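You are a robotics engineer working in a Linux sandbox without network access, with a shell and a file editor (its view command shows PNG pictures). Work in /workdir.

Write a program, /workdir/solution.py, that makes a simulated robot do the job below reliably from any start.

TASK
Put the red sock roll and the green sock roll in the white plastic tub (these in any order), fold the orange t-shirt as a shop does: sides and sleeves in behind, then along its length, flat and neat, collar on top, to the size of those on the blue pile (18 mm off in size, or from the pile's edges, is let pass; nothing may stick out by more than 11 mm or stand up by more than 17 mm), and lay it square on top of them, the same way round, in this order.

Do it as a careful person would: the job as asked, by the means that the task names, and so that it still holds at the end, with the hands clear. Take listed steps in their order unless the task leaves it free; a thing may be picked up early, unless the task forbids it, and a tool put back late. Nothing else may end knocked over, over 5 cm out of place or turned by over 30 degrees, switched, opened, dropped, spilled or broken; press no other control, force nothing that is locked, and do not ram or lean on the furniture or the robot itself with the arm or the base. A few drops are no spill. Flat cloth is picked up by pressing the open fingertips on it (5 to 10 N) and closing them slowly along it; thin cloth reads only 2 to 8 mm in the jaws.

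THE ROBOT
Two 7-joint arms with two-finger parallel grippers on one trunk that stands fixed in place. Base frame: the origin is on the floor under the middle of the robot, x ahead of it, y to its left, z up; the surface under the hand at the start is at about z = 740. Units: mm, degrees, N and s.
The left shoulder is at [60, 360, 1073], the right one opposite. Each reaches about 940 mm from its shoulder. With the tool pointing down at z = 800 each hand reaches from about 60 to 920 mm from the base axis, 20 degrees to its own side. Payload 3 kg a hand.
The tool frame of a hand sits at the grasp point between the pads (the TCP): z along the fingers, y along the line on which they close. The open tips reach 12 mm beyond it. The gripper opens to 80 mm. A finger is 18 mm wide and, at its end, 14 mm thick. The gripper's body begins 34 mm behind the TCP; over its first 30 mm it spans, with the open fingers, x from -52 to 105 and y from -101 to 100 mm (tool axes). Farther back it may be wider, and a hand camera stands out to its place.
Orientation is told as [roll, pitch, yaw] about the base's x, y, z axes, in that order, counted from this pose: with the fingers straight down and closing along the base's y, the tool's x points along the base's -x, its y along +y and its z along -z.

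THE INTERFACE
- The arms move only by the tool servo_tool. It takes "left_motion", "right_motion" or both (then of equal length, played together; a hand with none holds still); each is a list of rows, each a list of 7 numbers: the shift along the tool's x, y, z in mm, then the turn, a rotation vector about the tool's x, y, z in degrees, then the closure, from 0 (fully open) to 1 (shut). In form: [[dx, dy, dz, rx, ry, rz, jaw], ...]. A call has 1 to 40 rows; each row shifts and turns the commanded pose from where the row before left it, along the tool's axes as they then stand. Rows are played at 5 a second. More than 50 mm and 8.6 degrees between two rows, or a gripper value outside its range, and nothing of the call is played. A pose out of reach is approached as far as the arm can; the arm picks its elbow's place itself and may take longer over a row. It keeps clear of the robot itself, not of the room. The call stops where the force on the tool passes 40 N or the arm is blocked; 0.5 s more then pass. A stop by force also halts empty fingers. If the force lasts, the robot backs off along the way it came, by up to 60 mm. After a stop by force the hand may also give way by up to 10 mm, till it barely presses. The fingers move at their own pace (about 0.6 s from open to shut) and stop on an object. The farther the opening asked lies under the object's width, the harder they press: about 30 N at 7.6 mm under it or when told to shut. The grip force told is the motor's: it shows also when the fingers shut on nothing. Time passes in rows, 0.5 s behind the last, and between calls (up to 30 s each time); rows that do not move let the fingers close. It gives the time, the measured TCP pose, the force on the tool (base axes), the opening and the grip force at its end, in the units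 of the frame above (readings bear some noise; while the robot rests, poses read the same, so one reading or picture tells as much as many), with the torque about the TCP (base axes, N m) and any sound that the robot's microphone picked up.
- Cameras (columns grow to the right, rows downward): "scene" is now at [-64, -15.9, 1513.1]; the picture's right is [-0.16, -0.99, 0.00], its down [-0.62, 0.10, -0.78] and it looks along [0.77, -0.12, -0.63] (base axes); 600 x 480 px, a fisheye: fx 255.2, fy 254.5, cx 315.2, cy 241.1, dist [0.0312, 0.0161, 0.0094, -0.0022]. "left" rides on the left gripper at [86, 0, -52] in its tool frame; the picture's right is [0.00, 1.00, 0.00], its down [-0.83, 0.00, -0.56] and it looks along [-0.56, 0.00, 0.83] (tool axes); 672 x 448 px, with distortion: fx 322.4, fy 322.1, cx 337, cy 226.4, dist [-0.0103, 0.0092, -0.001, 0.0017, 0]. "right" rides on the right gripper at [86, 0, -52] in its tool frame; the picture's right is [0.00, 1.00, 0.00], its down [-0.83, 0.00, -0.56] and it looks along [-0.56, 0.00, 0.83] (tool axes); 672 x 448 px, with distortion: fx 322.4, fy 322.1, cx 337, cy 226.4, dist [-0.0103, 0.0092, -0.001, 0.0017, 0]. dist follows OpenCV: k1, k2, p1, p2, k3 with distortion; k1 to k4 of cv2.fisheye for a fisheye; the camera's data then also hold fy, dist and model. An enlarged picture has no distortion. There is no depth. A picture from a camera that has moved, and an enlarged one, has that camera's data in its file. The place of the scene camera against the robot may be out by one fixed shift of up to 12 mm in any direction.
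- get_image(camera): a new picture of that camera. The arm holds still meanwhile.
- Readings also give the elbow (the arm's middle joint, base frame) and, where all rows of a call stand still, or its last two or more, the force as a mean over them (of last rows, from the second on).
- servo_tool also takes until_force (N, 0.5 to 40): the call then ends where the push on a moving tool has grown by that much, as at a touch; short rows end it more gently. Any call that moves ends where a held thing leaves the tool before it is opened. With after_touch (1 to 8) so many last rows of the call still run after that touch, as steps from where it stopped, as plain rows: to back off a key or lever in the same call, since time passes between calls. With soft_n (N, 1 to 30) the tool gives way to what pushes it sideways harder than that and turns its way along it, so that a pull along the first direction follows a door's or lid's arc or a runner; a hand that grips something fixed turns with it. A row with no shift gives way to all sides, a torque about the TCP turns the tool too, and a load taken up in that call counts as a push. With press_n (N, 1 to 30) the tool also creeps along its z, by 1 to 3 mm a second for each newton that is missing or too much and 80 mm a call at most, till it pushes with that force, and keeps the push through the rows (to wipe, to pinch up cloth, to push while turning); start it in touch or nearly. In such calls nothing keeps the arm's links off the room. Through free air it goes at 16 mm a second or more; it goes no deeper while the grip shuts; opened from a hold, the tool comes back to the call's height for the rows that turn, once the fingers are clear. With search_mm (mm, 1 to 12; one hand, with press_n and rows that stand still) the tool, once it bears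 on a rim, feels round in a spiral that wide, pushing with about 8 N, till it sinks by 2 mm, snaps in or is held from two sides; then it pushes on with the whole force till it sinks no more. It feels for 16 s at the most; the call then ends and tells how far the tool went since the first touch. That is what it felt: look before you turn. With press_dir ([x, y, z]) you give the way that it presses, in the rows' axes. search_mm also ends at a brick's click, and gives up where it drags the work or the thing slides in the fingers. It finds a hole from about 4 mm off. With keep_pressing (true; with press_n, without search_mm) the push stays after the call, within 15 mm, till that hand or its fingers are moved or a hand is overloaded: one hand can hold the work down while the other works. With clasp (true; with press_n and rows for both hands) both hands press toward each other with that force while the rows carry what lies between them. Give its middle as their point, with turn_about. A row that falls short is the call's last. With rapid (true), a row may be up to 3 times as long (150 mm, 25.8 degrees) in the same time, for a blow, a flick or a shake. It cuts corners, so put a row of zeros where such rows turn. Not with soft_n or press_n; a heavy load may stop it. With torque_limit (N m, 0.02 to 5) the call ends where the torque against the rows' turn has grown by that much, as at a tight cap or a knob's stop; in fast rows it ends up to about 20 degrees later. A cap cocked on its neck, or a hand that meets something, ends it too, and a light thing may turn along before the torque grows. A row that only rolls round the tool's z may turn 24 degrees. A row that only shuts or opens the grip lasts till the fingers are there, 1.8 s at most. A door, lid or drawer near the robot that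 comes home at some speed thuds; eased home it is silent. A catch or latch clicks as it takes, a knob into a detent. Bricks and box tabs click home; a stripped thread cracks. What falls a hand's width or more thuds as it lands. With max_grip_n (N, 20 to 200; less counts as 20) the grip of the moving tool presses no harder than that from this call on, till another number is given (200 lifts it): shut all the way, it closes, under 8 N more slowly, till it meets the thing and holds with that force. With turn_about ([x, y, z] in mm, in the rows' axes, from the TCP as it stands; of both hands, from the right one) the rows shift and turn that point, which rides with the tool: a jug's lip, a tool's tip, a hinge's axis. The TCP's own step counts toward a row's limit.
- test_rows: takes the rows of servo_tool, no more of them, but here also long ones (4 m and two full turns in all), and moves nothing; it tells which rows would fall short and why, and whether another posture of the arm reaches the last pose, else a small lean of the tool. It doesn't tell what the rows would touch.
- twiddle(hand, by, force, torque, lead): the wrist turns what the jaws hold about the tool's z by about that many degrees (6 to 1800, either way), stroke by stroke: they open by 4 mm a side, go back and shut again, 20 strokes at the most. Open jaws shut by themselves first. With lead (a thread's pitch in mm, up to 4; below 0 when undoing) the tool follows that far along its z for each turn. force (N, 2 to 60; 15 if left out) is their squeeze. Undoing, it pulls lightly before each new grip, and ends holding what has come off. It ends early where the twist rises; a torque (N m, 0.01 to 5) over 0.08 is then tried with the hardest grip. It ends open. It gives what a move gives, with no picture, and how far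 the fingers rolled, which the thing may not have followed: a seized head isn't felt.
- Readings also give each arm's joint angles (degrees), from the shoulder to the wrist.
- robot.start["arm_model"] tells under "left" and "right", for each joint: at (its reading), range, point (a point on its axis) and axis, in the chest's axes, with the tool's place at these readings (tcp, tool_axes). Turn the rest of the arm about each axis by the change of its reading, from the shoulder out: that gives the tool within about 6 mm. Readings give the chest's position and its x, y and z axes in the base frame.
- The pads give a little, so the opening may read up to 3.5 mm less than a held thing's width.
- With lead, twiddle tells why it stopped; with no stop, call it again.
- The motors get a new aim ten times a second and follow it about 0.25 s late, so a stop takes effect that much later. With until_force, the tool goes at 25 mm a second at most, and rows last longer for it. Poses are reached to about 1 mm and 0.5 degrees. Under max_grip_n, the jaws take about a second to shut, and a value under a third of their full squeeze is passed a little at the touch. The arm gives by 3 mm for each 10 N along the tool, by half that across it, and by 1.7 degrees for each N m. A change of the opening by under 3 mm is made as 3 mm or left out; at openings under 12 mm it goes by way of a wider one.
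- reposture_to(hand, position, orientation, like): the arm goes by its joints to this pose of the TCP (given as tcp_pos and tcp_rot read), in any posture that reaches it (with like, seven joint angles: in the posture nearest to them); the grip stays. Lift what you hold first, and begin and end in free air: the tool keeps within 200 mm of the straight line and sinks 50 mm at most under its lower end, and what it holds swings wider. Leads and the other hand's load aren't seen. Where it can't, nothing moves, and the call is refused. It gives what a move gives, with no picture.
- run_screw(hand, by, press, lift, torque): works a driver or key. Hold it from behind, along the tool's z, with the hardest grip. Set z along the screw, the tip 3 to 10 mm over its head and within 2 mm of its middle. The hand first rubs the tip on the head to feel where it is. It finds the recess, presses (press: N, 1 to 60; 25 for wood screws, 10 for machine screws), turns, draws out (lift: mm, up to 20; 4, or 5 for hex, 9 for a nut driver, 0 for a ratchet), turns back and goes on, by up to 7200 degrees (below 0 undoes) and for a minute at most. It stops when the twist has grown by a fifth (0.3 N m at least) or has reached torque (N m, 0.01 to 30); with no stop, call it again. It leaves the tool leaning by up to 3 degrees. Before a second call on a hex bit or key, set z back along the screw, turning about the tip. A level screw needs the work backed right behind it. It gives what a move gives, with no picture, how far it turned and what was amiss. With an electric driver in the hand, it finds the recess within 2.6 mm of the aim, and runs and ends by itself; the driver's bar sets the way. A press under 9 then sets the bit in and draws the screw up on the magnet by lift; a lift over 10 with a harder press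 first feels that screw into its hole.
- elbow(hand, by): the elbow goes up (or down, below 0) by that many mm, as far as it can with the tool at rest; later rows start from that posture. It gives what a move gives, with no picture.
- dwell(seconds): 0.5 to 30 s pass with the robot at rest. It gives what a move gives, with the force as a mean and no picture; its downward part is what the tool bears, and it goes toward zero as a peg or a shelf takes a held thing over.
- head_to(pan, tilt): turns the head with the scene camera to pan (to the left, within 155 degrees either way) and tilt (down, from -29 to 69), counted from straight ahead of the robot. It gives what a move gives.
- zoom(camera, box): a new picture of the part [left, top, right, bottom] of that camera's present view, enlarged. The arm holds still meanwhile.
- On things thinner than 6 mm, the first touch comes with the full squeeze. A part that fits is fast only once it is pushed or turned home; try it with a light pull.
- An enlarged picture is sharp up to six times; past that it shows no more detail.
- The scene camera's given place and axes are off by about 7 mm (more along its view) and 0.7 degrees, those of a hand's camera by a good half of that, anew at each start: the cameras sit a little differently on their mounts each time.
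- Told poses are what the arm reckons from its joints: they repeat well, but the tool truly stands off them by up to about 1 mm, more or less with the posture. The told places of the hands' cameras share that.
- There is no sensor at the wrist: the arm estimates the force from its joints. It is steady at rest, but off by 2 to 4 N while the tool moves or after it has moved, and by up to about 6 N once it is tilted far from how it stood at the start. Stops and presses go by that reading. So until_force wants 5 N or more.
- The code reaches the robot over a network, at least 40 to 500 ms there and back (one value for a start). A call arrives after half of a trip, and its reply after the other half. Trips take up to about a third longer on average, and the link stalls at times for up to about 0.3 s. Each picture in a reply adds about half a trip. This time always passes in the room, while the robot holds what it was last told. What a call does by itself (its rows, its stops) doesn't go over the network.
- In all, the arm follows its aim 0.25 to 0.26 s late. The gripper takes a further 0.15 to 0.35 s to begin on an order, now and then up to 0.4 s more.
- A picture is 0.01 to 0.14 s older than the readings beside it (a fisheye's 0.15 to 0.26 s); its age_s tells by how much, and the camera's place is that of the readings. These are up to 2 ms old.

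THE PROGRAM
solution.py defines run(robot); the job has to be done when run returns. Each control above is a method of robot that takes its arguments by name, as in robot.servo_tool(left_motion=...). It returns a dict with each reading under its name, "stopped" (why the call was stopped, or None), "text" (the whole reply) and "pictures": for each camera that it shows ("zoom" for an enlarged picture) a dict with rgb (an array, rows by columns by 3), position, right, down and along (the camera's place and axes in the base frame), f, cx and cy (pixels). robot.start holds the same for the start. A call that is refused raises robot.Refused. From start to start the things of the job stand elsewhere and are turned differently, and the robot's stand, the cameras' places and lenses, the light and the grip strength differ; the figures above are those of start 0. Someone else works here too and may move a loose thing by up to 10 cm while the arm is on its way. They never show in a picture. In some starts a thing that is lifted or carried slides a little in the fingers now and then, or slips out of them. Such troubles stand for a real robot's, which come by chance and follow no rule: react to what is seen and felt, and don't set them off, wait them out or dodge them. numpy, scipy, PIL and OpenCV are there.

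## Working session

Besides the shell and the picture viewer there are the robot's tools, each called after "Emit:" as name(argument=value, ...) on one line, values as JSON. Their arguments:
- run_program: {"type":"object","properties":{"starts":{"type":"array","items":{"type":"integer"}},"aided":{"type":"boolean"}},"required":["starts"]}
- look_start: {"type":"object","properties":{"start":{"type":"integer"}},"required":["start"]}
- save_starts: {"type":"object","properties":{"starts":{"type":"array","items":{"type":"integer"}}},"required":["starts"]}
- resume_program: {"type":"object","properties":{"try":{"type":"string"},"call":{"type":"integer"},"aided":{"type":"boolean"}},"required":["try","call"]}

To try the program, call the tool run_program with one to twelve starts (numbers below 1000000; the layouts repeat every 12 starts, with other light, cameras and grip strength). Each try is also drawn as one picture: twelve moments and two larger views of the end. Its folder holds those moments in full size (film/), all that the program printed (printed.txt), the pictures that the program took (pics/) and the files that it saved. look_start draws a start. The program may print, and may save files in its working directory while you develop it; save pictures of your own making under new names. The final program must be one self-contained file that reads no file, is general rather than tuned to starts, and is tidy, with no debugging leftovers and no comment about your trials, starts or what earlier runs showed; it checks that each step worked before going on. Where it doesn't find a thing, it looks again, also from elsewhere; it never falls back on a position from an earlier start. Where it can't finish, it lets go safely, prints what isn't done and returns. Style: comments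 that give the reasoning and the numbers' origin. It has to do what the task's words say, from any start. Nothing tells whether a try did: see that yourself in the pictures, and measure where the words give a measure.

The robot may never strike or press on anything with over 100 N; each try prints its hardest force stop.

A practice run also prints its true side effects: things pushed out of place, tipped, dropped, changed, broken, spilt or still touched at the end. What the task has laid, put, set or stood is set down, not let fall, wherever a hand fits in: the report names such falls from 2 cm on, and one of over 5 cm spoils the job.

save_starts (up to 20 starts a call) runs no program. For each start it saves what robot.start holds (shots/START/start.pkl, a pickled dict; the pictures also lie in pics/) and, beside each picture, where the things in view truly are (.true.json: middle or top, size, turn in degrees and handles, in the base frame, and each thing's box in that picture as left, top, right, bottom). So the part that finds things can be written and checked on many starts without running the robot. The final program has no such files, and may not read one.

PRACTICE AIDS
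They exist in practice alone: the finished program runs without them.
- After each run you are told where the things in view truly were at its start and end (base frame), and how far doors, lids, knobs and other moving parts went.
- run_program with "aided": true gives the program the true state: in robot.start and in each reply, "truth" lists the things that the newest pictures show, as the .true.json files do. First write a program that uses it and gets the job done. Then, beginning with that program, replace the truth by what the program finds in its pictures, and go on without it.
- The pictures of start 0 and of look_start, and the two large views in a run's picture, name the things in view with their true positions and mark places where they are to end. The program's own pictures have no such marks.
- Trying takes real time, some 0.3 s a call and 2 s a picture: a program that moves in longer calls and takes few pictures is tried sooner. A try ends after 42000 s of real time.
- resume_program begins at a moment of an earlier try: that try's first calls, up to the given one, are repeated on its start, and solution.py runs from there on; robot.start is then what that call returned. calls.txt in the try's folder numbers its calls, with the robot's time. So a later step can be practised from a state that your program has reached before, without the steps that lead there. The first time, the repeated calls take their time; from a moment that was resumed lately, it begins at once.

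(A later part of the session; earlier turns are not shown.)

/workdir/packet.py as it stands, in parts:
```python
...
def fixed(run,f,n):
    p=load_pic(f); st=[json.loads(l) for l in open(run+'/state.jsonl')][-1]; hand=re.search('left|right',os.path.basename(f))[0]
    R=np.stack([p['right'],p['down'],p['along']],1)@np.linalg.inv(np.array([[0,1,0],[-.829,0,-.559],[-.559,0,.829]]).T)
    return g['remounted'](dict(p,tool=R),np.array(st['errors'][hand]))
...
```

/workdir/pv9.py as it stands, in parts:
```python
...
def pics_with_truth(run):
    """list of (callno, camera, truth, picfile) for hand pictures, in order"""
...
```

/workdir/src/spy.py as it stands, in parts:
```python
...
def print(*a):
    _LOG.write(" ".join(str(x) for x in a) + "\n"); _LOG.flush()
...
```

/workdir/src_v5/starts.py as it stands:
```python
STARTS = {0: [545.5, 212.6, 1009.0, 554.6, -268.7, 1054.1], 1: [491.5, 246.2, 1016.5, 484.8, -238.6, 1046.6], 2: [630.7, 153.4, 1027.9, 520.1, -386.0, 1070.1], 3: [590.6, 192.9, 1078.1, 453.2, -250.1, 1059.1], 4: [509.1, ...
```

View /workdir/start0/pics/000_scene.png

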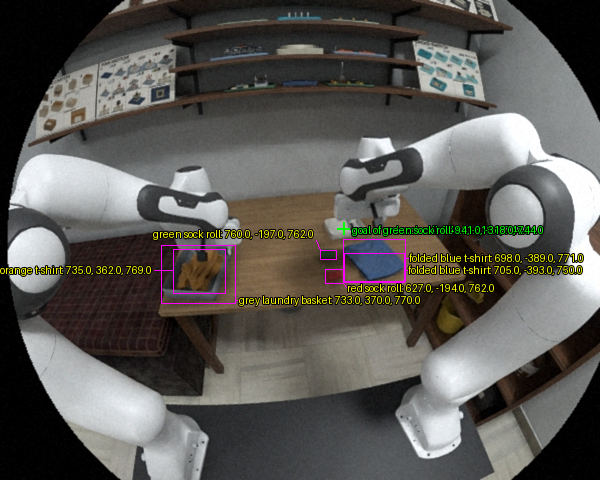

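```bash
cd /workdir && ls . sim runs | head -120 && cat fake.py && cat sim/e2.py && cat stage.py show.py
```

```text
.:
__pycache__
build.sh
colstat.py
dev.py
ed.py
fake.py
kin.py
layouts.py
mkstate.py
mont.py
packet.py
pics
planview.py
pv9.py
runs
shots
show.py
sim
solution.py
src
src_v1
src_v2
src_v3
src_v4
src_v5
stage.py
start0
t1.py
t_e.py
t_edges.py
t_face.py
t_face2.py
t_fail.py
t_fake7.py
t_find.py
t_fit.py
t_hang.py
t_reach.py
t_tub.py
t_wood.py
view

runs:
002_start1
003_start0
004_start0
004_start2
004_start6
004_start7
005_start0
005_start1
005_start12
005_start13
005_start3
005_start5
005_start7
005_start9
006_start10
006_start2
006_start4
006_start6
007_start0
007_start1
007_start10
007_start2
007_start3
007_start4
007_start5
007_start7
008_start0
008_start10
008_start11
008_start2
008_start3
008_start4
008_start6
008_start8
009_start0
009_start1
009_start2
009_start4
009_start5
009_start6
009_start8
009_start9
010_start4
011_start0
011_start1
011_start10
011_start11
011_start2
011_start3
011_start4
011_start5
011_start6
011_start7
011_start8
011_start9
012_start0
012_start1
012_start10
012_start11
012_start2
012_start3
012_start4
012_start5
012_start6
012_start7
012_start8
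012_start9
013_start0
013_start1
013_start10
013_start11
013_start2
013_start3
013_start4
013_start5
"""kinematic stand-in for the robot, with drawn pictures: checks code paths and reach only"""
import sys, glob, pickle, numpy as np, cv2, kin
from scipy.spatial.transform import Rotation as Rot
from layouts import L
def load(tail):
    g={}; src=''.join(open(f).read() for f in sorted(glob.glob('/workdir/src/[a-y]_*.py')))+(open('/workdir/src/starts.py').read()+open(tail).read() if tail else '')
    open('/tmp/sol.py','w').write(src); exec(compile(src,'/tmp/sol.py','exec'),g); return g
DOWN=np.diag([-1.,1,-1])
class Fake:
    class Refused(Exception): pass
    def __init__(s,g,n,ik=True):
        s.g=g; s.start=pickle.load(open(f'/workdir/shots/{n}/start.pkl','rb')); s.ik=ik
        s.p={h:np.array(s.start[h+'_tcp_pos'],float) for h in('left','right')}; s.R={h:DOWN.copy() for h in s.p}; s.w={h:80. for h in s.p}; s.q={h:None for h in s.p}
        B=g['Box']; l=dict(L[n]); l.setdefault('pile',(678,-334,-90))
        s.box={'pile':B(l['pile'][:2],l['pile'][2]+90,226,205,781),'basket':B(l['basket'][:2],l['basket'][2]+90,310,234,800),'tub':B(l['tub'][:2],l['tub'][2],182,129,785)}
        s.edge=l['pile'][1]+910; s.shirt=s.box['basket'].middle+np.array([[-90,-70],[90,-70],[90,70],[-90,70]]); s.z=780; s.t=0; s.grip=4.0
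    def reply(s):
        r={'stopped':None,'text':'','time':s.t}
        for h in s.p:
            r[h+'_tcp_pos']=s.p[h].copy(); r[h+'_tcp_rot']=Rot.from_matrix(s.R[h]@DOWN).as_euler('xyz',degrees=True); r[h+'_width']=s.w[h]; r[h+'_ft_force']=[0,0,0]; r[h+'_elbow']=[0,0,0]
        return r
    def servo_tool(s,left_motion=None,right_motion=None,**k):
        M={h:m for h,m in(('left',left_motion),('right',right_motion)) if m}; n=len(next(iter(M.values()))); assert n<=40 and all(len(m)==n for m in M.values())
        for i in range(n):
            for h,m in M.items():
                r=np.array(m[i]); assert np.linalg.norm(r[:3])<=50 and np.linalg.norm(r[3:6])<=8.6,(h,r)
                s.p[h]=s.p[h]+s.R[h]@r[:3]; s.R[h]=s.R[h]@Rot.from_rotvec(r[3:6],degrees=True).as_matrix(); s.w[h]=max(80*(1-r[6]),s.grip)
                if s.ik and np.abs(r[:6]).max()>0.01:
                    s.q[h],e,a,_=kin.ik(h,s.p[h],s.R[h],s.q[h],it=22)
                    if e>3 or a>2: print('  !! IK',h,np.round(s.p[h]),np.round(Rot.from_matrix(s.R[h]@DOWN).as_euler('xyz',degrees=True)),'err %.0f %.0f'%(e,a),np.round(s.q[h]))
                P=s.p[h]+s.g['BODY']@s.R[h].T
                c=min([P[:,2].min()-740]+[np.maximum(b.gap(P),P[:,2]-b.top).min() for b in s.box.values()])
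                if c<3: print('  !! body',h,np.round(s.p[h]),'%.0f'%c)
            d=np.linalg.norm(s.p['left']-s.p['right'])
            if d<250 and not getattr(s,'close',0): print('  !! hands %.0f'%d,np.round(s.p['left']),np.round(s.p['right']))
        s.t+=n*0.2+1.0
        return s.reply()
    def elbow(s,**k): return s.reply()
    def reposture_to(s,**k): return s.reply()
    def get_image(s,camera):
        R=s.R[camera]; pic=dict(position=s.p[camera]+R@[86,0,-52],right=R@[0,1,0],down=R@[-.829,0,-.559],along=R@[-.559,0,.829],f=322.,cx=337.,cy=226.)
        im=np.full((448,672,3),60,np.uint8)
        def poly(P,z,c):
            P=np.asarray(P,float); P=np.vstack([np.linspace(a,b,12) for a,b in zip(P,np.roll(P,-1,0))]); Q=np.c_[P,np.full(len(P),z)]
            Q=Q[(Q-pic['position'])@pic['along']>20]
            if len(Q)>2: cv2.fillPoly(im,[np.round(np.clip(np.stack(s.g['project'](pic,Q),1),-5000,5000)*16).astype(np.int32)],c,cv2.LINE_AA,4)
        poly([[530,s.edge],[1370,s.edge],[1370,s.edge-1200],[530,s.edge-1200]],740,(160,128,92))
        for n,c in(('pile',(70,92,122)),('basket',(130,128,120)),('tub',(190,188,176))):
            for z in np.linspace(745,s.box[n].top,5): poly(s.box[n].corners(),z,c)
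        poly(s.shirt,s.z,(210,143,66)); pic['rgb']=im; s.last=im
        return dict(s.reply(),pictures={camera:pic})
def stage(g,f):
    half=g['NECK']+g['SHOULDER']+g['CUFF']+[(187,200),(180,260),(180,g['LENGTH'])]; full=np.array(half+g['mirrored'](half),float); Lie=g['Lie']
    def after(name,fn,before=None):
        old=g[name]
        def new(*a,**k):
            print('>>',name,'t=%.0f'%f.t)
            if before: before(*a)
            r=old(*a,**k); fn(*a); return r
        g[name]=new
    def put(P,z=743): f.shirt=P; f.z=z
    g['mount_errors']=lambda p:{h:np.zeros(6) for h in f.p}; g['put_socks_away']=lambda c:c.find('tub','right')
    y=f.box['basket'].middle[1]-117
    oc=g['carry']
    def carry(cell,*l,**k):
        if f.z==780: put(np.array([[650,y-330],[740,y-200],[700,y-60],[580,y-100]]))
        return oc(cell,*l,**k)
    g['carry']=carry
    after('take_end',lambda *a:0,lambda *a:put(np.array([[690,130],[700,-50],[600,-200],[590,0]])))
    after('lay_diagonal',lambda c,y:put(Lie((612,y-142),38).at(full)))
    after('spread',lambda c,*a:put(Lie((745,c.lane-257),88).at(np.clip(full,(-999,0),(130,999)))))
    after('fold_near_side',lambda c,*a:put(Lie((667,c.lane-257),90).at(np.clip(full,(-105,0),(999,999)))))
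    after('fold_far_side',lambda *a:put(np.c_[np.minimum(f.shirt[:,0],772),f.shirt[:,1]]))
    after('fold_onto_pile',lambda *a:(put(f.box['pile'].moved(f.box['pile'].middle,f.box['pile'].turn).corners(),795),setattr(f,'close',0)),lambda *a:setattr(f,'close',1))
    g['Sight'].ring=lambda *a:0.08; g['peek']=lambda *a:0
    sl=g['Cell'].slide
    def slide(self,name,hand,goal,contact,within):
        print('>> slide',name,np.round(goal.middle),'t=%.0f'%f.t); full=name; name=name.split()[-1]
        if np.linalg.norm(goal.middle-self.boxes[full].middle)<within: return self.boxes[full]
        keep=f.box.pop(name); fd=self.find
        def find(*a): 
            if name=='pile' and f.z>790: f.shirt=f.shirt+goal.middle-keep.middle
            f.box[name]=keep.moved(goal.middle,goal.turn); del self.find; return fd(*a)
        self.find=find; return sl(self,full,hand,goal,contact,within)
    g['Cell'].slide=slide
if __name__=='__main__':
    np.set_printoptions(precision=1,suppress=True,linewidth=200)
    for n in map(int,sys.argv[2:]):
        print('=====',n); g=load(sys.argv[1] if sys.argv[1]!='-' else None); f=Fake(g,n); stage(g,f)
        try: g['run'](f)
        except KeyError as e: print('KeyError',e); cv2.imwrite('/workdir/view/m.png',f.last[...,::-1])
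        print('t=%.0f'%f.t)
from e1 import *
Y0=-120
def spread2(s,F=872):
    y0,y1=Y0+44,Y0+471; P=s.P
    X=np.c_[np.full(s.n,470.)+np.where(P[:,0]<-107,-4,4)*np.minimum(np.abs(P[:,0]+107)/19,1),Y0+P[:,1],200+AP-np.abs(P[:,0]+107)]; s.put(X)
    s.grip('a',[s.vert(-107,44)],(470,y0,200,0)); s.grip('b',[s.vert(-107,471)],(470,y1,200,0)); s.move(0.6)
    s.path(dict(two(600,120,y0,y1),speed=235),dict(two(F-40,70,y0,y1),speed=200),dict(two(F,35,y0,y1),speed=125)); s.drop(); s.move(0.5)
def hold(s,name,pat,dz=None):
    i=s.vert(*pat); p=s.X[i]; s.grip(name,[i],(p[0],p[1],p[2]-8,0)); return p.copy()
def fold_over(s,W=208,near=562,prof=((0.12,.55),(.5,.85),(.85,.5),(1,0)),low=14):
    a,b=hold(s,'a',(256,127)),hold(s,'b',(165,470)); pa,pb=s.P[s.grips['a'][0][0]],s.P[s.grips['b'][0][0]]
    far=np.percentile(s.X[s.P[:,1]>260,0],98); shift=near+W-far
    s.path(dict(a=(a[0],a[1],12,0),b=(b[0],b[1],12,0),speed=80),dict(a=(a[0]+shift,a[1],12,0),b=(b[0]+shift,b[1],12,0),speed=120)); s.move(0.2); s.shot('in')
    ra,rb=near-(a[0]+shift),near-(b[0]+shift); k=8
    for u,v in prof:
        s.path(dict(a=(near-ra+u*(2*ra-k),a[1],low+v*(ra-low),0),b=(near-rb+u*(2*rb-k),b[1],low+v*(rb-low),0),speed=150 if u<1 else 90))
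    s.drop(); s.move(0.5)
def edges(s,v): m=np.abs(s.P[:,1]-v)<25; return s.X[m,0].min(),s.X[m,0].max()
def layers_at(s,x,y,n,r=14.5):
    d=np.hypot(s.X[:,0]-x,s.X[:,1]-y); near=np.nonzero(d<r)[0]; near=near[np.argsort(-s.X[near,2])]; groups=[]
    for i in near:
        for g in groups:
            if np.linalg.norm(s.P[g[0]]-s.P[i])<30 and abs(s.X[g[0],2]-s.X[i,2])<7: g.append(i); break
        else: groups.append([i])
    return [min(g,key=lambda i:d[i]) for g in groups[:n]]
def grab(s,name,x,y,n):
    ids=layers_at(s,x,y,n); s.grip(name,ids,(x,y,s.X[ids,2].min()-6,0)); off=s.grips[name][1]; off[:,2]=6+(off[:,2]-6)*0.6
def g_fold(s,H=110,end=-12,layers=2,prof=((.06,.35),(.2,.85),(.45,1),(.7,.85),(.9,.45),(1,0)),low=22):
    n,f=edges(s,50); y=s.X[:,1].min()+42; hem=np.median(s.X[s.P[:,1]>480,1]); n1,f1=edges(s,470); span=f-n-30
    grab(s,'a',f-15,y,layers); grab(s,'b',n+15,y,layers); ye=hem-42+end+12
    for u,v in prof:
        m=(n+f)/2+u*((n1+f1)-(n+f))/2
        s.path(dict(a=(m+span/2,y+u*(ye-y),low+v*(H-low),0),b=(m-span/2,y+u*(ye-y),low+v*(H-low),0),speed=180 if u<1 else 100))
        if u==.7: s.shot('mid')
    s.drop(); s.move(0.5)
def height_map(s,L):
    Z=np.zeros((64,64)); pts=np.vstack([np.einsum('j,ijk->ik',w,L[s.T]) for w in np.random.default_rng(0).dirichlet((1,1,1),40)]+[L])
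    ij=np.clip(((pts[:,:2]+160)/5).astype(int),0,63); np.maximum.at(Z,tuple(ij.T),pts[:,2]); return Z
def pack(s,n,turn=90):
    c=np.r_[s.pile[0],41] if s.pile is not None else np.r_[(s.X.max(0)+s.X.min(0))[:2]/2,0]
    L=rot(s.X-c,-(s.pile[1] if s.pile is not None else turn)); Z=height_map(s,L); z=Z[Z>0]
    w=[np.ptp(np.r_[0,L[(L[:,0]>a)&(L[:,0]<b),1]]) for a,b in ((-200,-60),(-40,20),(40,200))]
    print(n,'x %.0f..%.0f y %.0f..%.0f size %.0f x %.0f widths %s top %.0f median %.0f low %.0f'%(L[:,0].min(),L[:,0].max(),L[:,1].min(),L[:,1].max(),np.ptp(L[:,0]),np.ptp(L[:,1]),np.round(w),L[:,2].max(),np.median(z),L[:,2].min()),flush=True); s.shot(n)
def drag_on(s,H=58,layers=2):
    y=s.X[:,1].min(); m=s.X[:,1]<y+40; n,f=s.X[m,0].min(),s.X[m,0].max(); mid=(n+f)/2
    for name,x in (('a',f-16),('b',n+16)):
        c=np.nonzero((np.abs(s.X[:,0]-x)<12))[0]; i=c[np.argmin(s.X[c,1])]; s.grip(name,[i],(x,s.X[i,1],s.X[i,2]-4,0))
    s.set_pile((mid,y-25-114),90); ye=y-25-114-116
    P=lambda yy,h,v:dict(a=(f-16,yy,h,0),b=(n+16,yy,h,0),speed=v)
    s.path(P(y-12,H*0.9,80),P(y-50,H,120),P(y-140,H,150)); s.shot('mid'); s.path(P(ye+60,H,150),P(ye,52,100)); s.drop(); s.move(0.5)
def hang_open(s):
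    y=s.X[:,1].max()-42; m=s.X[:,1]>y-30; n,f=s.X[m,0].min()+16,s.X[m,0].max()-16
    grab(s,'a',f,y,6); grab(s,'b',n,y,6); s.set_pile((668,-250),0); here=np.array([(n+f)/2,y]); hang=y-s.X[:,1].min()
    last=np.array([668+118-42,-250.]); t=last-(hang+15,0)
    A=lambda m,h,ang,v:dict(a=(*(m+(f-n)/2*np.array([np.cos(np.radians(ang)),np.sin(np.radians(ang))])),h,ang),b=(*(m-(f-n)/2*np.array([np.cos(np.radians(ang)),np.sin(np.radians(ang))])),h,ang),speed=v)
    s.path(A(here-(0,60),130,0,150),A(here-(0,170),hang+60,0,150),*(A(here-(0,170)+(t-here+(0,170))*k,hang+60,-90*k,200) for k in np.linspace(0.25,1,4))); s.move(0.6); s.shot('hang')
    s.path(A(t+(15,0),41+hang-12,-90,60),A(last-(28,0),85,-90,130),A(last,66,-90,70)); s.drop(); s.move(0.5)
if __name__=='__main__':
    kw=eval('dict(%s)'%sys.argv[2]); s=Sim(**kw); print(kw); spread2(s); rep(s,'far flap'); fold_over(s); rep(s,'strip'); print([np.round(edges(s,v)) for v in (60,240,470)])
    np.save('/tmp/strip%s.npy'%sys.argv[1],s.X); g_fold(s); pack(s,'packet'); X=s.X.copy(); np.save('/tmp/pack%s.npy'%sys.argv[1],X)
    drag_on(s); pack(s,'B2'); s.put(X); s.pile=None; hang_open(s); pack(s,'B3')
    pickle.dump(film(s),open('/tmp/film%s.pkl'%sys.argv[1],'wb'))
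"""python3 stage.py RUN key starts... : plan views of the picture logged just before the note line `key`"""
from pv9 import *
import sys
def before(run,key):
    pics=pics_with_truth(run); last=None; out=[]; k=0
    for l in open(run+'/log.txt'):
        m=re.match(r'\s+#(\d+) (get_i|zoom)',l)
        if m:
            if m[2]=='get_i': last=pics[k]
            k+=1
        elif l.startswith(key): out.append(last)
    return out
if __name__=='__main__':
    ims=[];lab=[]
    for s in sys.argv[3:]:
        for n,c,t,f in before('runs/%s_start%s'%(sys.argv[1],s),sys.argv[2]):
            ims.append(planview(load_pic(f),480,980,-200,440,res=1.0,marks=t or ())); lab.append('s%s #%d'%(s,n))
    mont(ims,'view/a.png',3,labels=lab)
from pv9 import *
import sys
def show(run,first=0,last=999,cols=2,out='view/a.png',res=0.9,box=(470,960,-230,430)):
    ims=[];lab=[]
    for n,c,t,f in pics_with_truth('runs/'+run):
        if not first<=n<=last: continue
        if c in('zoom','scene'):
            im=Image.open(f).convert('RGB'); h=int((box[1]-box[0])/res); ims.append(np.array(im.resize((int(im.width*h/im.height),h))))
        else: ims.append(planview(load_pic(f),*box,res=res,marks=t or ()))
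        lab.append('%s #%d %s'%(run,n,c))
    return ims,lab
if __name__=='__main__':
    ims,lab=show(sys.argv[1],*map(int,sys.argv[2:4])); mont(ims,'view/a.png',3 if len(ims)>4 else 2,labels=lab)
```

```bash
cd /workdir && cat sim/e3.py sim/e4.py; cat t_fail.py; cat pv9.py; cat dev.py | head -60
```

```text
from e2 import *
def gf(s,spot=(92,30),layers=2,H=70,low=22,end=0,prof=((.04,.5),(.14,1),(.5,1),(.85,.8),(1,0))):
    n,f=edges(s,50); y=s.X[:,1].min()+spot[1]; hem=np.median(s.X[s.P[:,1]>480,1]); n1,f1=edges(s,470); span=f-n-2*(105-spot[0])
    for name,x,sg in (('a',(n+f+span)/2,-1),('b',(n+f-span)/2,1)):
        ids=[s.vert(sg*spot[0],spot[1])]+([s.vert(sg*(214-spot[0]),spot[1]+10)] if layers>1 else [])
        c=s.X[ids[0]]; s.grip(name,ids,(c[0],c[1],c[2]-6,0)); off=s.grips[name][1]; off[:,2]=6+(off[:,2]-6)*0.5; off[:,:2]*=0.6
    A,B=s.grips['a'][2].copy(),s.grips['b'][2].copy(); print(s.P[s.grips['a'][0]]); ye=hem-(A[1]-s.X[:,1].min())+end
    for u,v in prof:
        m=u*((n1+f1)-(n+f))/2
        s.path(dict(a=(A[0]+m,A[1]+u*(ye-A[1]),low+v*(H-low),0),b=(B[0]+m,B[1]+u*(ye-B[1]),low+v*(H-low),0),speed=180 if u<1 else 100))
        if u==.5: s.shot('mid')
    s.drop(); s.move(0.5)
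def drag2(s,H=120,gap=25):
    y=s.X[:,1].min(); m=s.X[:,1]<y+40; n,f=s.X[m,0].min(),s.X[m,0].max(); mid=(n+f)/2
    for name,x in (('a',f-16),('b',n+16)):
        c=np.nonzero((np.abs(s.X[:,0]-x)<12))[0]; i=c[np.argmin(s.X[c,1])]; s.grip(name,[i],(x,s.X[i,1],s.X[i,2]-4,0))
    s.set_pile((mid,y-gap-114),90); ye=y-gap-114-116
    P=lambda yy,h,v:dict(a=(f-16,yy,h,0),b=(n+16,yy,h,0),speed=v)
    s.path(P(y-12,50,100),P(y-60,H,150),P(y-140,H,150)); s.shot('mid'); s.path(P(ye+70,H*0.8,150),P(ye+20,60,120),P(ye,52,100)); s.drop(); s.move(0.5)
def roll(s,H=110,layers=1,extra=25):
    """face-up strip, rolled toward its hem (+y) and on to the pile"""
    mid=s.X[np.abs(s.P[:,1]-242)<30]; n,f=mid[:,0].min()+20,mid[:,0].max()-14; y=(s.X[:,1].min()+s.X[:,1].max())/2+2; hem=s.X[:,1].max()
    pinch(s,a=(f,y,0,layers),b=(n,y,0,layers)); s.set_pile(((n+f)/2-3,hem+extra+114),-90); ye=hem+extra+114+110
    P=lambda yy,h,v:dict(a=(f,yy,h,0),b=(n,yy,h,0),speed=v)
    s.path(P(y+40,H*.7,150),P(y+110,H,180),P(y+260,H,180)); s.shot('mid'); s.path(P(ye-130,H+20,180)); s.shot('mid2'); s.path(P(ye-25,70,150),P(ye,52,100)); s.drop(); s.move(0.5)
if __name__=='__main__':
    tag=sys.argv[1]; s=Sim(ell=10.5,mu_t=0.5,mu_c=0.7)
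    if tag=='a':
        for kw in (dict(),dict(spot=(75,15),layers=1),dict(H=110)):
            s.pile=None; s.put(strip(s.P,up=False)); s.move(0.5); gf(s,**kw); pack(s,'g '+str(kw))
            if len(kw)<2: drag2(s,H=120 if kw else 80); pack(s,'on')
    else:
        for kw in (dict(H=70),dict(H=110),dict(H=160)):
            s.pile=None; s.put(strip(s.P)); s.move(0.5); roll(s,**kw); pack(s,'roll '+str(kw))
    pickle.dump(film(s),open('/tmp/film%s.pkl'%tag,'wb'))
from e3 import *
TRI=((.05,.3),(.2,.8),(.4,1),(.5,1),(.7,.72),(.9,.28),(1,0))
if __name__=='__main__':
    tag=sys.argv[1]; s=Sim(ell=10.5,mu_t=0.5,mu_c=0.7)
    V={'a':[dict(spot=(75,15),layers=1,H=110),dict(spot=(75,15),layers=1,H=150,prof=TRI),dict(spot=(75,15),layers=1,H=190,prof=TRI),dict(spot=(88,20),layers=1,H=150,prof=TRI)],
       'b':[dict(spot=(88,20),H=110),dict(spot=(88,20),H=150,prof=TRI),dict(spot=(88,20),H=190,prof=TRI),dict(spot=(92,36),H=170,prof=TRI)]}[tag]
    for kw in V:
        s.pile=None; s.put(strip(s.P,up=False)); s.move(0.5); gf(s,**kw); s.film.pop(-1); kw.pop('prof',0); pack(s,str(kw)); drag2(s,H=130); s.film.pop(-1); pack(s,'on')
    pickle.dump(film(s),open('/tmp/film%s.pkl'%tag,'wb'))
from packet import *
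ims=[];lab=[]
for run,ns in (('runs/013_start1',(22,30,38)),('runs/013_start8',(141,143,145))):
    P=pics_with_truth(run); print([ (n,c) for n,c,t,f in P][-22:])
    for n,c,t,f in P:
        if n in ns: ims.append(np.array(Image.open(f).convert('RGB'))); lab.append('%s #%d'%(run,n))
mont(ims,'view/a.png',3,labels=lab)
from planview import *
from mont import mont
import re,glob,ast
def pics_with_truth(run):
    """list of (callno, camera, truth, picfile) for hand pictures, in order"""
    files=sorted(f for f in glob.glob(run+'/pics/*.png') if not os.path.basename(f).startswith('000'))
    out=[];k=0
    for l in open(run+'/log.txt'):
        m=re.match(r'\s+#(\d+) (get_i|zoom)\S* \S+ w=\d+ (\w+)(?:.*?( TRUTH (\[.*?\]\])))?',l)
        if m:
            out.append((int(m[1]),m[3] if m[2]!='zoom' else 'zoom',ast.literal_eval(m[5]) if m[5] else None,files[k])); k+=1
    return out
if __name__=='__main__':
    ims=[];lab=[]
    for s in (0,1,2,4,5,6,8,9):
        for n,c,t,f in pics_with_truth('runs/009_start%d'%s):
            if c=='left' and t and 850<max(p[2] for p in t)<920:
                ims.append(planview(load_pic(f),520,860,-300,200,res=0.8,marks=t)); lab.append('%d #%d'%(s,n)); break
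    mont(ims,'view/a.png',3,labels=lab)
import json, glob, os, pickle, numpy as np, cv2
from PIL import Image
def load_src(*names):
    g={}
    fs=sorted(glob.glob('/workdir/src/[a-y]_*.py'))
    exec(compile(''.join(open(f).read() for f in fs),'sol','exec'),g)
    return g
def load_pic(path):
    path=path.replace('.png','').replace('.json','')
    p=json.load(open(path+'.json'))
    for k in ('position','right','down','along'): p[k]=np.array(p[k],float)
    p['rgb']=np.array(Image.open(path+'.png').convert('RGB'))
    return p
```

```bash
cd /workdir && grep -n "packet\|top 8\|BLUE" runs/013_start0/log.txt | tail -12 | cut -c1-420; cat layouts.py | head -30; cat packet.py
```

```text
108:  #104 zoom t=253.5(+0.0) w=4162 scene TRUTH [[821, 380, 752], [615, 360, 741], [710, -27, 741], [923, -2, 743], [662, -104, 742]] top 766 open 0.75 BLUE [698.0, -389.0] -75.0
114:  #109 get_i t=275.4(+0.0) w=4594 left TRUTH [[739, 375, 742], [623, 361, 741], [715, -26, 741], [667, -18, 745], [677, -105, 742]] top 766 open 0.58 CORNERS [[779, 373, 746], [565, 360, 752], [564, -95, 747], [793, -81, 756]] BLUE [698.0, -389.0] -75.0
115:  #110 zoom t=275.4(+0.0) w=4596 scene TRUTH [[739, 375, 742], [623, 361, 741], [715, -26, 741], [667, -18, 745], [677, -105, 742]] top 766 open 0.58 CORNERS [[779, 373, 746], [565, 360, 752], [564, -95, 747], [793, -81, 756]] BLUE [698.0, -389.0] -75.0
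118:  #112 get_i t=278.7(+0.0) w=4605 right TRUTH [[739, 375, 742], [623, 361, 741], [715, -26, 741], [667, -18, 745], [677, -105, 742]] top 766 open 0.58 CORNERS [[779, 373, 746], [565, 360, 752], [564, -95, 747], [793, -81, 756]] BLUE [698.0, -389.0] -75.0
124:  #118 get_i t=292.1(+0.0) w=4648 right TRUTH [[739, 375, 742], [623, 361, 741], [715, -26, 741], [667, -18, 745], [677, -105, 742]] top 766 open 0.58 CORNERS [[779, 373, 746], [565, 360, 752], [564, -95, 747], [793, -81, 756]] BLUE [672.0, -243.0] -89.0
131:  #125 zoom t=311.9(+0.0) w=5044 scene TRUTH [[826, -124, 793], [778, -362, 795], [796, -277, 853], [821, -175, 837], [829, -276, 799]] top 1039 open 0.13 CORNERS [[799, -122, 823], [751, -349, 807], [868, -373, 829], [878, -114, 851]] BLUE [672.0, -243.0] -89.0
135:  #129 get_i t=330.0(+0.0) w=5427 right TRUTH [[784, -132, 770], [761, -366, 742], [709, -280, 786], [745, -167, 790], [790, -274, 786]] top 810 open 0.34 CORNERS [[781, -127, 760], [557, -141, 794], [554, -358, 790], [767, -389, 784]] BLUE [672.0, -243.0] -89.0
136:packet [ 674.8 -247.3] 86.8201675415039 262.9302062988281 249.617431640625 pile [ 670.  -243.8] 0.0
138:  #131 get_i t=331.6(+0.0) w=5432 right TRUTH [[784, -132, 770], [761, -366, 742], [709, -280, 786], [745, -167, 790], [790, -274, 786]] top 810 open 0.34 CORNERS [[781, -127, 760], [557, -141, 794], [554, -358, 790], [767, -389, 784]] BLUE [672.0, -243.0] -89.0
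140:  #133 get_i t=335.1(+0.0) w=5443 right TRUTH [[784, -132, 770], [761, -366, 742], [709, -280, 786], [745, -167, 790], [790, -274, 786]] top 810 open 0.34 CORNERS [[781, -127, 760], [557, -141, 794], [554, -358, 790], [767, -389, 784]] BLUE [672.0, -243.0] -89.0
147:  #140 get_i t=352.7(+0.0) w=5496 left TRUTH [[784, -132, 770], [761, -366, 742], [709, -280, 786], [745, -167, 790], [790, -274, 786]] top 810 open 0.34 CORNERS [[781, -127, 760], [557, -141, 794], [554, -358, 790], [767, -389, 784]] BLUE [672.0, -243.0] -89.0
153:  #146 get_i t=366.5(+0.0) w=5704 right TRUTH [[777, -260, 770], [801, -488, 742], [733, -422, 786], [745, -303, 789], [811, -399, 786]] top 812 open 0.34 CORNERS [[773, -255, 761], [557, -314, 795], [598, -530, 788], [812, -515, 781]] BLUE [690.0, -392.0] -77.0
import json, numpy as np
key={'red sock roll':'red','green sock roll':'green','tub':'tub','basket':'basket','pile':'blue'}
L={}
for s in range(12):
    T=[]
    for cam in ('scene','left','right'): T+=json.load(open(f'/workdir/shots/{s}/pics/000_{cam}.true.json'))['things']
    L[s]={}
    for n,k in key.items():
        t=sorted([t for t in T if k in t['name']],key=lambda t:-t.get('centre',t.get('top'))[2])
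        if t: L[s][n]=(*t[0].get('centre',t[0].get('top'))[:2],t[0]['yaw'])
    if s==0: T0=T
if __name__=='__main__':
    for t in T0[:8]: print(json.dumps(t)[:500])
    for s in L: print(s,' '.join('%s %s'%(n[:3],np.round(v).astype(int).tolist()) for n,v in L[s].items()))
"""python3 packet.py RUN starts... : plan of the packet on the pile"""
from stage import *
import json
def fixed(run,f,n):
    p=load_pic(f); st=[json.loads(l) for l in open(run+'/state.jsonl')][-1]; hand=re.search('left|right',os.path.basename(f))[0]
    R=np.stack([p['right'],p['down'],p['along']],1)@np.linalg.inv(np.array([[0,1,0],[-.829,0,-.559],[-.559,0,.829]]).T)
    return g['remounted'](dict(p,tool=R),np.array(st['errors'][hand]))
def line(run,n): return [l for l in open(run+'/log.txt') if l.startswith('  #%d '%n)][0]
if __name__=='__main__':
    ims=[];lab=[]
    for s in sys.argv[2:]:
        run='runs/%s_start%s'%(sys.argv[1],s)
        for n,c,t,f in before(run,'packet'):
            l=line(run,n); m=re.search(r'BLUE (\[.*?\]) (\S+)',l); c0=ast.literal_eval(m[1]) if m else [668,-250]
            im=planview(fixed(run,f,n),c0[0]-150,c0[0]+170,c0[1]-160,c0[1]+160,z=792,res=0.7,marks=t or ())
            if m:
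                b=g['Box'](c0,float(m[2]),215,244,0).corners(); cv2.polylines(im,[np.c_[(c0[1]+160-b[:,1])/0.7,(c0[0]+170-b[:,0])/0.7].astype(np.int32)],True,(255,0,0),1)
            tz=re.search(r'top (\d+)',l); ims.append(im); lab.append('s%s top %s'%(s,tz[1] if tz else ''))
    mont(ims,'view/a.png',4,labels=lab)
```

```bash
cd /workdir && cat > t_sock.py <<'E'
from packet import *
from scipy.ndimage import binary_fill_holes
run='runs/013_start1'
print(''.join(l[:200]+'\n' if len(l)>200 else l for l in open(run+'/log.txt').readlines()[14:48]))
for n,c,t,f in pics_with_truth(run):
    if c in('left','right') and n>=20:
        p=fixed(run,f,n); mask=g['coloured'](p,'red'); clear=g['unhidden'](p).astype(np.float32)
        sh=(g['plan'](p,754.,mask*clear)>0.5)&(g['plan'](p,770.,mask*clear)>0.5)
        ps=g['patches'](g['opened'](binary_fill_holes(sh),3),100)
        print(n,c,int(mask.sum()),[(int(q.sum()*2.25),)+tuple(np.round([b.length,b.width,*b.middle])) for q in ps for b in [g['box_round'](g['points_of'](q),0)]])
E
python3 t_sock.py
```

```text
  #14 servo t=32.6(+7.4) w=111 22r  L[ 669  348 1116][0 6 0] w80.0 F[ 0 -1 -2] e[ 211  381 1362] R[ 672 -350 1114][0 6 0] w80.0 F[ 0  0 -1] e[ 215 -363 1360] 
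  #15 get_i t=32.6(+0.0) w=113 left BLUE [685.0, -374.0] -83.0
  #16 get_i t=32.6(+0.0) w=116 right BLUE [685.0, -374.0] -83.0
  #17 servo t=34.9(+2.3) w=120 3r  R[ 667 -330 1115][  0 -14   0] w80.0 F[ 0 -1  0] e[ 151 -356 1387] 
  #18 get_i t=34.9(+0.0) w=122 right BLUE [685.0, -374.0] -83.0
  #19 servo t=36.8(+1.9) w=127 3r  R[ 671 -330 1115][0 6 0] w80.0 F[ 0 -1 -1] e[ 214 -359 1361] 
  #20 get_i t=36.8(+0.0) w=128 right BLUE [685.0, -374.0] -83.0
  #21 servo t=40.5(+3.7) w=139 13r  R[ 653 -122  877][  0  12 105] w80.0 F[-1 -1  1] e[ 289 -303 1299] 
  #22 get_i t=40.5(+0.0) w=141 right BLUE [685.0, -374.0] -83.0
  #23 servo t=42.6(+2.1) w=148 2r  R[ 662 -162  816][  0  26 105] w76.0 F[ 0 -1 -1] e[ 310 -280 1268] 
  #24 servo t=45.3(+2.7) w=157 6r until_force R[ 664 -163  768][ -1  26 105] w75.8 F[-2 -1  4] e[ 326 -274 1242] 
  #25 servo t=46.7(+1.4) w=162 1r  R[ 663 -163  764][  1  26 106] w0.0 F[1 0 0] e[ 328 -273 1238] 
  #26 servo t=48.2(+1.5) w=168 4r  R[ 661 -163  865][  1  26 106] w0.0 F[ 0 -1 -2] e[ 291 -286 1292] 
  #27 servo t=51.1(+2.9) w=175 10r  R[ 792 -286 1062][   0   25 -174] w80.0 F[ 0 -1 -1] e[ 260 -396 1328] 
  #28 get_i t=51.1(+0.0) w=177 right BLUE [685.0, -374.0] -83.0
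  #29 servo t=57.0(+5.9) w=190 23r  R[ 671 -173 1115][0 6 0] w80.0 F[-1  0 -2] e[ 237 -324 1345] 
  #30 get_i t=57.0(+0.0) w=191 right BLUE [685.0, -374.0] -83.0
  #31 servo t=58.6(+1.6) w=196 2r  R[ 674 -173 1114][ 0 16  0] w80.0 F[-2  0 -1] e[ 276 -318 1314] 
  #32 get_i t=58.6(+0.0) w=197 right BLUE [685.0, -374.0] -83.0
  #33 servo t=60.6(+2.0) w=202 4r  R[ 671 -330 1114][1 6 0] w80.0 F[ 1  2 -1] e[ 216 -361 1360] 
  #34 get_i t=60.6(+0.0) w=203 right BLUE [685.0, -374.0] -83.0
  #35 servo t=62.3(+1.7) w=207 2r  R[ 673 -330 1116][ 0 16  0] w80.0 F[ 0  0 -2] e[ 254 -361 1336] 
  #36 get_i t=62.3(+0.0) w=209 right BLUE [685.0, -374.0] -83.0
  #37 servo t=64.4(+2.1) w=215 5r  R[ 671 -130 1116][0 6 0] w80.0 F[ 0 -2 -2] e[ 248 -310 1335] 
  #38 get_i t=64.4(+0.0) w=216 right BLUE [685.0, -374.0] -83.0
  #39 servo t=66.0(+1.6) w=221 2r  R[ 673 -131 1115][ 0 16  0] w80.0 F[-1  0 -1] e[ 285 -302 1303] 
  #40 get_i t=66.0(+0.0) w=223 right BLUE [685.0, -374.0] -83.0
  #41 servo t=69.1(+3.1) w=230 9r  R[ 672 -530 1114][0 6 0] w80.0 F[-1  0  0] e[ 231 -407 1347] 
  #42 get_i t=69.1(+0.0) w=233 right BLUE [685.0, -374.0] -83.0
  #43 servo t=70.7(+1.6) w=237 2r  R[ 673 -530 1114][ 0 16  0] w80.0 F[-2  0 -2] e[ 266 -417 1320] 
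  #44 get_i t=70.7(+0.0) w=239 right BLUE [685.0, -374.0] -83.0
  #45 servo t=72.1(+1.4) w=243 1r  L[ 672  330 1115][0 6 0] w80.0 F[-1  0 -3] e[ 218  378 1358] 
  #46 get_i t=72.1(+0.0) w=244 left BLUE [685.0, -374.0] -83.0
  #47 servo t=73.8(+1.7) w=249 2r  L[ 673  331 1114][ 0 16  0] w80.0 F[ 0 -1 -1] e[ 255  384 1334] 

20 right 1911 [(2342, np.float64(68.0), np.float64(39.0), np.float64(667.0), np.float64(-173.0))]
22 right 9367 [(2373, np.float64(67.0), np.float64(39.0), np.float64(666.0), np.float64(-174.0))]
28 right 1645 [(1899, np.float64(74.0), np.float64(31.0), np.float64(720.0), np.float64(-98.0))]
30 right 1430 [(2049, np.float64(68.0), np.float64(33.0), np.float64(720.0), np.float64(-96.0))]
32 right 1322 [(2117, np.float64(68.0), np.float64(34.0), np.float64(720.0), np.float64(-96.0))]
34 right 1543 [(2162, np.float64(75.0), np.float64(34.0), np.float64(720.0), np.float64(-97.0))]
36 right 1464 [(2175, np.float64(74.0), np.float64(33.0), np.float64(719.0), np.float64(-98.0))]
38 right 1396 [(2070, np.float64(68.0), np.float64(33.0), np.float64(720.0), np.float64(-98.0))]
40 right 1287 [(2144, np.float64(66.0), np.float64(34.0), np.float64(720.0), np.float64(-97.0))]
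42 right 1086 [(1246, np.float64(50.0), np.float64(34.0), np.float64(720.0), np.float64(-116.0))]
44 right 1307 [(1741, np.float64(64.0), np.float64(33.0), np.float64(719.0), np.float64(-106.0))]
46 left 1516 [(1914, np.float64(70.0), np.float64(34.0), np.float64(721.0), np.float64(-92.0))]
48 left 1717 [(2335, np.float64(86.0), np.float64(33.0), np.float64(720.0), np.float64(-99.0))]
50 left 1499 [(2234, np.float64(75.0), np.float64(34.0), np.float64(720.0), np.float64(-100.0))]
52 left 1372 [(2207, np.float64(74.0), np.float64(33.0), np.float64(720.0), np.float64(-99.0))]
54 left 19 []
56 left 39 []
58 right 1669 [(1962, np.float64(74.0), np.float64(32.0), np.float64(720.0), np.float64(-98.0))]
60 right 1416 [(2115, np.float64(66.0), np.float64(34.0), np.float64(720.0), np.float64(-97.0))]
62 right 1306 [(2146, np.float64(66.0), np.float64(34.0), np.float64(720.0), np.float64(-97.0))]
64 right 1578 [(2187, np.float64(75.0), np.float64(34.0), np.float64(720.0), np.float64(-97.0))]
66 right 1453 [(2175, np.float64(75.0), np.float64(34.0), np.float64(720.0), np.float64(-97.0))]
68 right 1396 [(2081, np.float64(66.0), np.float64(33.0), np.float64(720.0), np.float64(-97.0))]
70 right 1279 [(2137, np.float64(66.0), np.float64(34.0), np.float64(720.0), np.float64(-97.0))]
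72 right 1168 [(1413, np.float64(54.0), np.float64(34.0), np.float64(720.0), np.float64(-113.0))]
74 right 1290 [(1779, np.float64(64.0), np.float64(33.0), np.float64(719.0), np.float64(-106.0))]
76 left 1611 [(2011, np.float64(75.0), np.float64(33.0), np.float64(720.0), np.float64(-94.0))]
78 left 1760 [(2434, np.float64(87.0), np.float64(33.0), np.float64(720.0), np.float64(-100.0))]
80 left 1541 [(2227, np.float64(75.0), np.float64(33.0), np.float64(720.0), np.float64(-100.0))]
82 left 1357 [(2198, np.float64(75.0), np.float64(33.0), np.float64(720.0), np.float64(-100.0))]
84 left 69 []
86 left 7 []
88 right 1663 [(1966, np.float64(74.0), np.float64(32.0), np.float64(720.0), np.float64(-98.0))]
90 right 1413 [(2103, np.float64(66.0), np.float64(34.0), np.float64(721.0), np.float64(-97.0))]
92 right 1301 [(2094, np.float64(68.0), np.float64(34.0), np.float64(720.0), np.float64(-96.0))]
94 right 1592 [(2223, np.float64(75.0), np.float64(34.0), np.float64(720.0), np.float64(-97.0))]
96 right 1430 [(2211, np.float64(75.0), np.float64(34.0), np.float64(720.0), np.float64(-97.0))]
98 right 1401 [(2088, np.float64(66.0), np.float64(34.0), np.float64(720.0), np.float64(-97.0))]
100 right 1280 [(2119, np.float64(66.0), np.float64(34.0), np.float64(720.0), np.float64(-97.0))]
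102 right 1135 [(1284, np.float64(51.0), np.float64(32.0), np.float64(720.0), np.float64(-115.0))]
104 right 1243 [(1633, np.float64(61.0), np.float64(35.0), np.float64(719.0), np.float64(-110.0))]
106 left 1670 [(2038, np.float64(75.0), np.float64(34.0), np.float64(721.0), np.float64(-94.0))]
108 left 1680 [(2450, np.float64(86.0), np.float64(34.0), np.float64(720.0), np.float64(-99.0))]
110 left 1507 [(2171, np.float64(75.0), np.float64(33.0), np.float64(720.0), np.float64(-100.0))]
112 left 1353 [(2166, np.float64(75.0), np.float64(34.0), np.float64(720.0), np.float64(-100.0))]
114 left 76 []
116 left 104 []
118 right 1618 [(1905, np.float64(74.0), np.float64(32.0), np.float64(720.0), np.float64(-98.0))]
120 right 1436 [(2085, np.float64(66.0), np.float64(33.0), np.float64(720.0), np.float64(-97.0))]
122 right 1305 [(2108, np.float64(68.0), np.float64(34.0), np.float64(720.0), np.float64(-96.0))]
124 right 1580 [(2225, np.float64(75.0), np.float64(34.0), np.float64(720.0), np.float64(-97.0))]
126 right 1478 [(2299, np.float64(75.0), np.float64(34.0), np.float64(720.0), np.float64(-97.0))]
128 right 1407 [(2031, np.float64(66.0), np.float64(33.0), np.float64(720.0), np.float64(-97.0))]
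130 right 1285 [(2092, np.float64(66.0), np.float64(34.0), np.float64(720.0), np.float64(-97.0))]
132 right 1149 [(1352, np.float64(54.0), np.float64(34.0), np.float64(720.0), np.float64(-113.0))]
134 right 1281 [(1734, np.float64(60.0), np.float64(34.0), np.float64(720.0), np.float64(-109.0))]
136 left 1561 [(2020, np.float64(75.0), np.float64(33.0), np.float64(720.0), np.float64(-95.0))]
138 left 1647 [(2360, np.float64(84.0), np.float64(33.0), np.float64(720.0), np.float64(-98.0))]
140 left 1540 [(2193, np.float64(75.0), np.float64(33.0), np.float64(720.0), np.float64(-100.0))]
142 left 1367 [(2207, np.float64(75.0), np.float64(33.0), np.float64(719.0), np.float64(-100.0))]
144 left 98 []
146 left 131 []
148 right 1630 [(1937, np.float64(72.0), np.float64(31.0), np.float64(720.0), np.float64(-97.0))]
150 right 1415 [(2065, np.float64(66.0), np.float64(33.0), np.float64(720.0), np.float64(-97.0))]
152 right 1309 [(2099, np.float64(68.0), np.float64(34.0), np.float64(720.0), np.float64(-96.0))]
154 right 1582 [(2205, np.float64(75.0), np.float64(34.0), np.float64(720.0), np.float64(-97.0))]
156 right 1445 [(2173, np.float64(75.0), np.float64(33.0), np.float64(719.0), np.float64(-97.0))]
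158 right 1389 [(2076, np.float64(66.0), np.float64(33.0), np.float64(720.0), np.float64(-97.0))]
160 right 1278 [(2076, np.float64(66.0), np.float64(34.0), np.float64(720.0), np.float64(-97.0))]
162 right 1124 [(1271, np.float64(52.0), np.float64(35.0), np.float64(719.0), np.float64(-114.0))]
164 right 1270 [(1644, np.float64(62.0), np.float64(33.0), np.float64(719.0), np.float64(-108.0))]
166 left 1624 [(1793, np.float64(67.0), np.float64(35.0), np.float64(720.0), np.float64(-91.0))]
168 left 1604 [(2349, np.float64(86.0), np.float64(33.0), np.float64(720.0), np.float64(-99.0))]
170 left 1496 [(2180, np.float64(75.0), np.float64(33.0), np.float64(720.0), np.float64(-100.0))]
172 left 1410 [(2250, np.float64(75.0), np.float64(34.0), np.float64(720.0), np.float64(-100.0))]
174 left 111 []
176 left 54 []
178 right 1632 [(1950, np.float64(74.0), np.float64(32.0), np.float64(720.0), np.float64(-98.0))]
180 right 1430 [(2135, np.float64(68.0), np.float64(34.0), np.float64(720.0), np.float64(-96.0))]
182 right 1304 [(2160, np.float64(66.0), np.float64(34.0), np.float64(720.0), np.float64(-97.0))]
184 right 1591 [(2180, np.float64(75.0), np.float64(33.0), np.float64(720.0), np.float64(-97.0))]
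186 right 1457 [(2272, np.float64(75.0), np.float64(34.0), np.float64(720.0), np.float64(-97.0))]
188 right 1413 [(2148, np.float64(68.0), np.float64(34.0), np.float64(720.0), np.float64(-98.0))]
190 right 1279 [(2121, np.float64(66.0), np.float64(34.0), np.float64(720.0), np.float64(-97.0))]
192 right 1159 [(1401, np.float64(54.0), np.float64(34.0), np.float64(720.0), np.float64(-113.0))]
194 right 1332 [(1806, np.float64(68.0), np.float64(33.0), np.float64(719.0), np.float64(-106.0))]
196 left 1634 [(1957, np.float64(70.0), np.float64(34.0), np.float64(721.0), np.float64(-93.0))]
198 left 1673 [(2351, np.float64(84.0), np.float64(33.0), np.float64(720.0), np.float64(-100.0))]
200 left 1555 [(2173, np.float64(75.0), np.float64(33.0), np.float64(720.0), np.float64(-100.0))]
202 left 1379 [(2218, np.float64(74.0), np.float64(33.0), np.float64(719.0), np.float64(-99.0))]
204 left 79 []
206 left 108 []
208 right 1648 [(1939, np.float64(74.0), np.float64(32.0), np.float64(720.0), np.float64(-98.0))]
```

```bash
cd /workdir && python3 layouts.py | tail -12; for s in 0 1 2 3 4 5 6 7 8 9 10 11; do tail -1 runs/013_start$s/state.jsonl | python3 -c "
import json,sys; s=json.loads(sys.stdin.read()); b=s['boxes']; r=lambda k:[round(v) for v in b[k][0]+b[k][1:2]] if k in b else None
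print($s,'front',round(s['front']),'left',round(s['left_edge']),'lane',round(s['lane']),'tub',r('tub'),'basket',r('basket'))"; done; grep -h "^spread" runs/013_start*/log.txt
```

```text
0 red [627, -194, -79] gre [760, -197, -99] tub [941, -318, -84] bas [733, 370, -99] pil [698, -389, -75]
1 red [669, -173, -75] gre [767, -191, -98] tub [917, -275, -90] bas [739, 326, -94] pil [685, -374, -83]
2 red [624, -332, -104] gre [750, -349, -94] tub [936, -455, -86] bas [708, 198, -88] pil [683, -526, -97]
3 red [621, -221, -62] gre [744, -229, -93] tub [927, -335, -83] bas [708, 292, -90] pil [693, -427, -89]
4 red [613, -292, -109] gre [747, -297, -94] tub [947, -403, -96] bas [721, 269, -101] pil [678, -482, -95]
5 red [625, -230, -109] gre [771, -240, -78] tub [920, -368, -102] bas [734, 263, -98] pil [683, -414, -87]
6 red [637, -39, -91] gre [760, -32, -113] tub [935, -177, -83] bas [713, 466, -93] pil [699, -215, -89]
7 red [656, -175, -72] gre [746, -181, -96] tub [940, -283, -90] bas [734, 317, -96] pil [698, -394, -82]
8 red [635, -121, -111] gre [737, -150, -106] tub [943, -264, -96] bas [735, 398, -87] pil [699, -315, -89]
9 red [640, -228, -105] gre [754, -268, -98] tub [937, -328, -93] bas [720, 309, -85] pil [698, -431, -88]
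10 red [655, -141, -112] gre [777, -132, -106] tub [909, -249, -92] bas [719, 414, -81]
11 red [615, -332, -116] gre [757, -322, -107] tub [941, -440, -83] bas [720, 227, -94] pil [681, -510, -89]
0 front 532 left 530 lane 132 tub [940, -318, -84] basket [740, 368, -9]
1 front 530 left 531 lane 0 tub [916, -276, -90] basket [739, 326, -4]
2 front 532 left 382 lane 125 tub [935, -455, -86] basket [714, 212, 2]
3 front 529 left 482 lane 132 tub [927, -337, -83] basket [712, 293, 1]
4 front 530 left 430 lane 132 tub [946, -405, 84] basket [725, 263, -11]
5 front 529 left 483 lane 132 tub [918, -370, 78] basket [737, 259, -7]
6 front 530 left 680 lane 164 tub [934, -176, -83] basket [719, 469, -3]
7 front 529 left 531 lane 132 tub [939, -285, -89] basket [738, 316, -6]
8 front 530 left 580 lane 132 tub [944, -265, 84] basket [741, 406, 2]
9 front 530 left 482 lane 132 tub [936, -331, 88] basket [1048, 318, 1]
10 front 530 left 580 lane 132 tub [906, -248, 88] basket [725, 419, 9]
11 front 530 left 382 lane 125 tub [940, -436, -84] basket [725, 228, -4]
spread [[ 764.8 -117.5] 86.4 m0.9] [[ 739.1 -136. ] 76.4 m1.9] 422.461 0.066
spread [[ 758.9 -113.5] 89.8 m1.3] [[ 726.4 -146.9] 74.8 m1.6] 415.544 0.058
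spread [[ 755.2 -114.4] 85.0 m1.4] [[ 734.8 -124.6] 77.1 m1.4] 427.627 0.074
spread [[ 754.4 -125.8] 86.1 m1.3] [[ 733.9 -138.5] 78.0 m1.2] 425.932 0.066
spread [[ 743.2 -105.8] 78.1 m1.2] [[ 731.  -111.2] 72.0 m0.9] 429.863 0.083
spread [[ 751.  -120.2] 83.8 m1.0] [[ 723.  -133.5] 74.1 m0.8] 425.439 0.066
spread [[ 751.1 -117.6] 84.1 m0.7] [[ 730.3 -128.4] 75.6 m0.8] 427.875 0.085
spread [[764.3 -83.1] 85.3 m1.2] [[750.  -93.3] 80.0 m1.2] 424.631 0.071
spread [[ 754.9 -113.8] 86.9 m1.1] [[ 732.  -128.1] 77.3 m1.2] 426.675 0.065
spread [[ 746.9 -118.4] 80.9 m1.0] [[ 719.2 -130.2] 72.7 m0.9] 423.566 0.065
spread [[ 755.6 -122.8] 87.5 m0.9] [[1205.9  -21.4] 114.5 m6.5] 509.59 0.079
```

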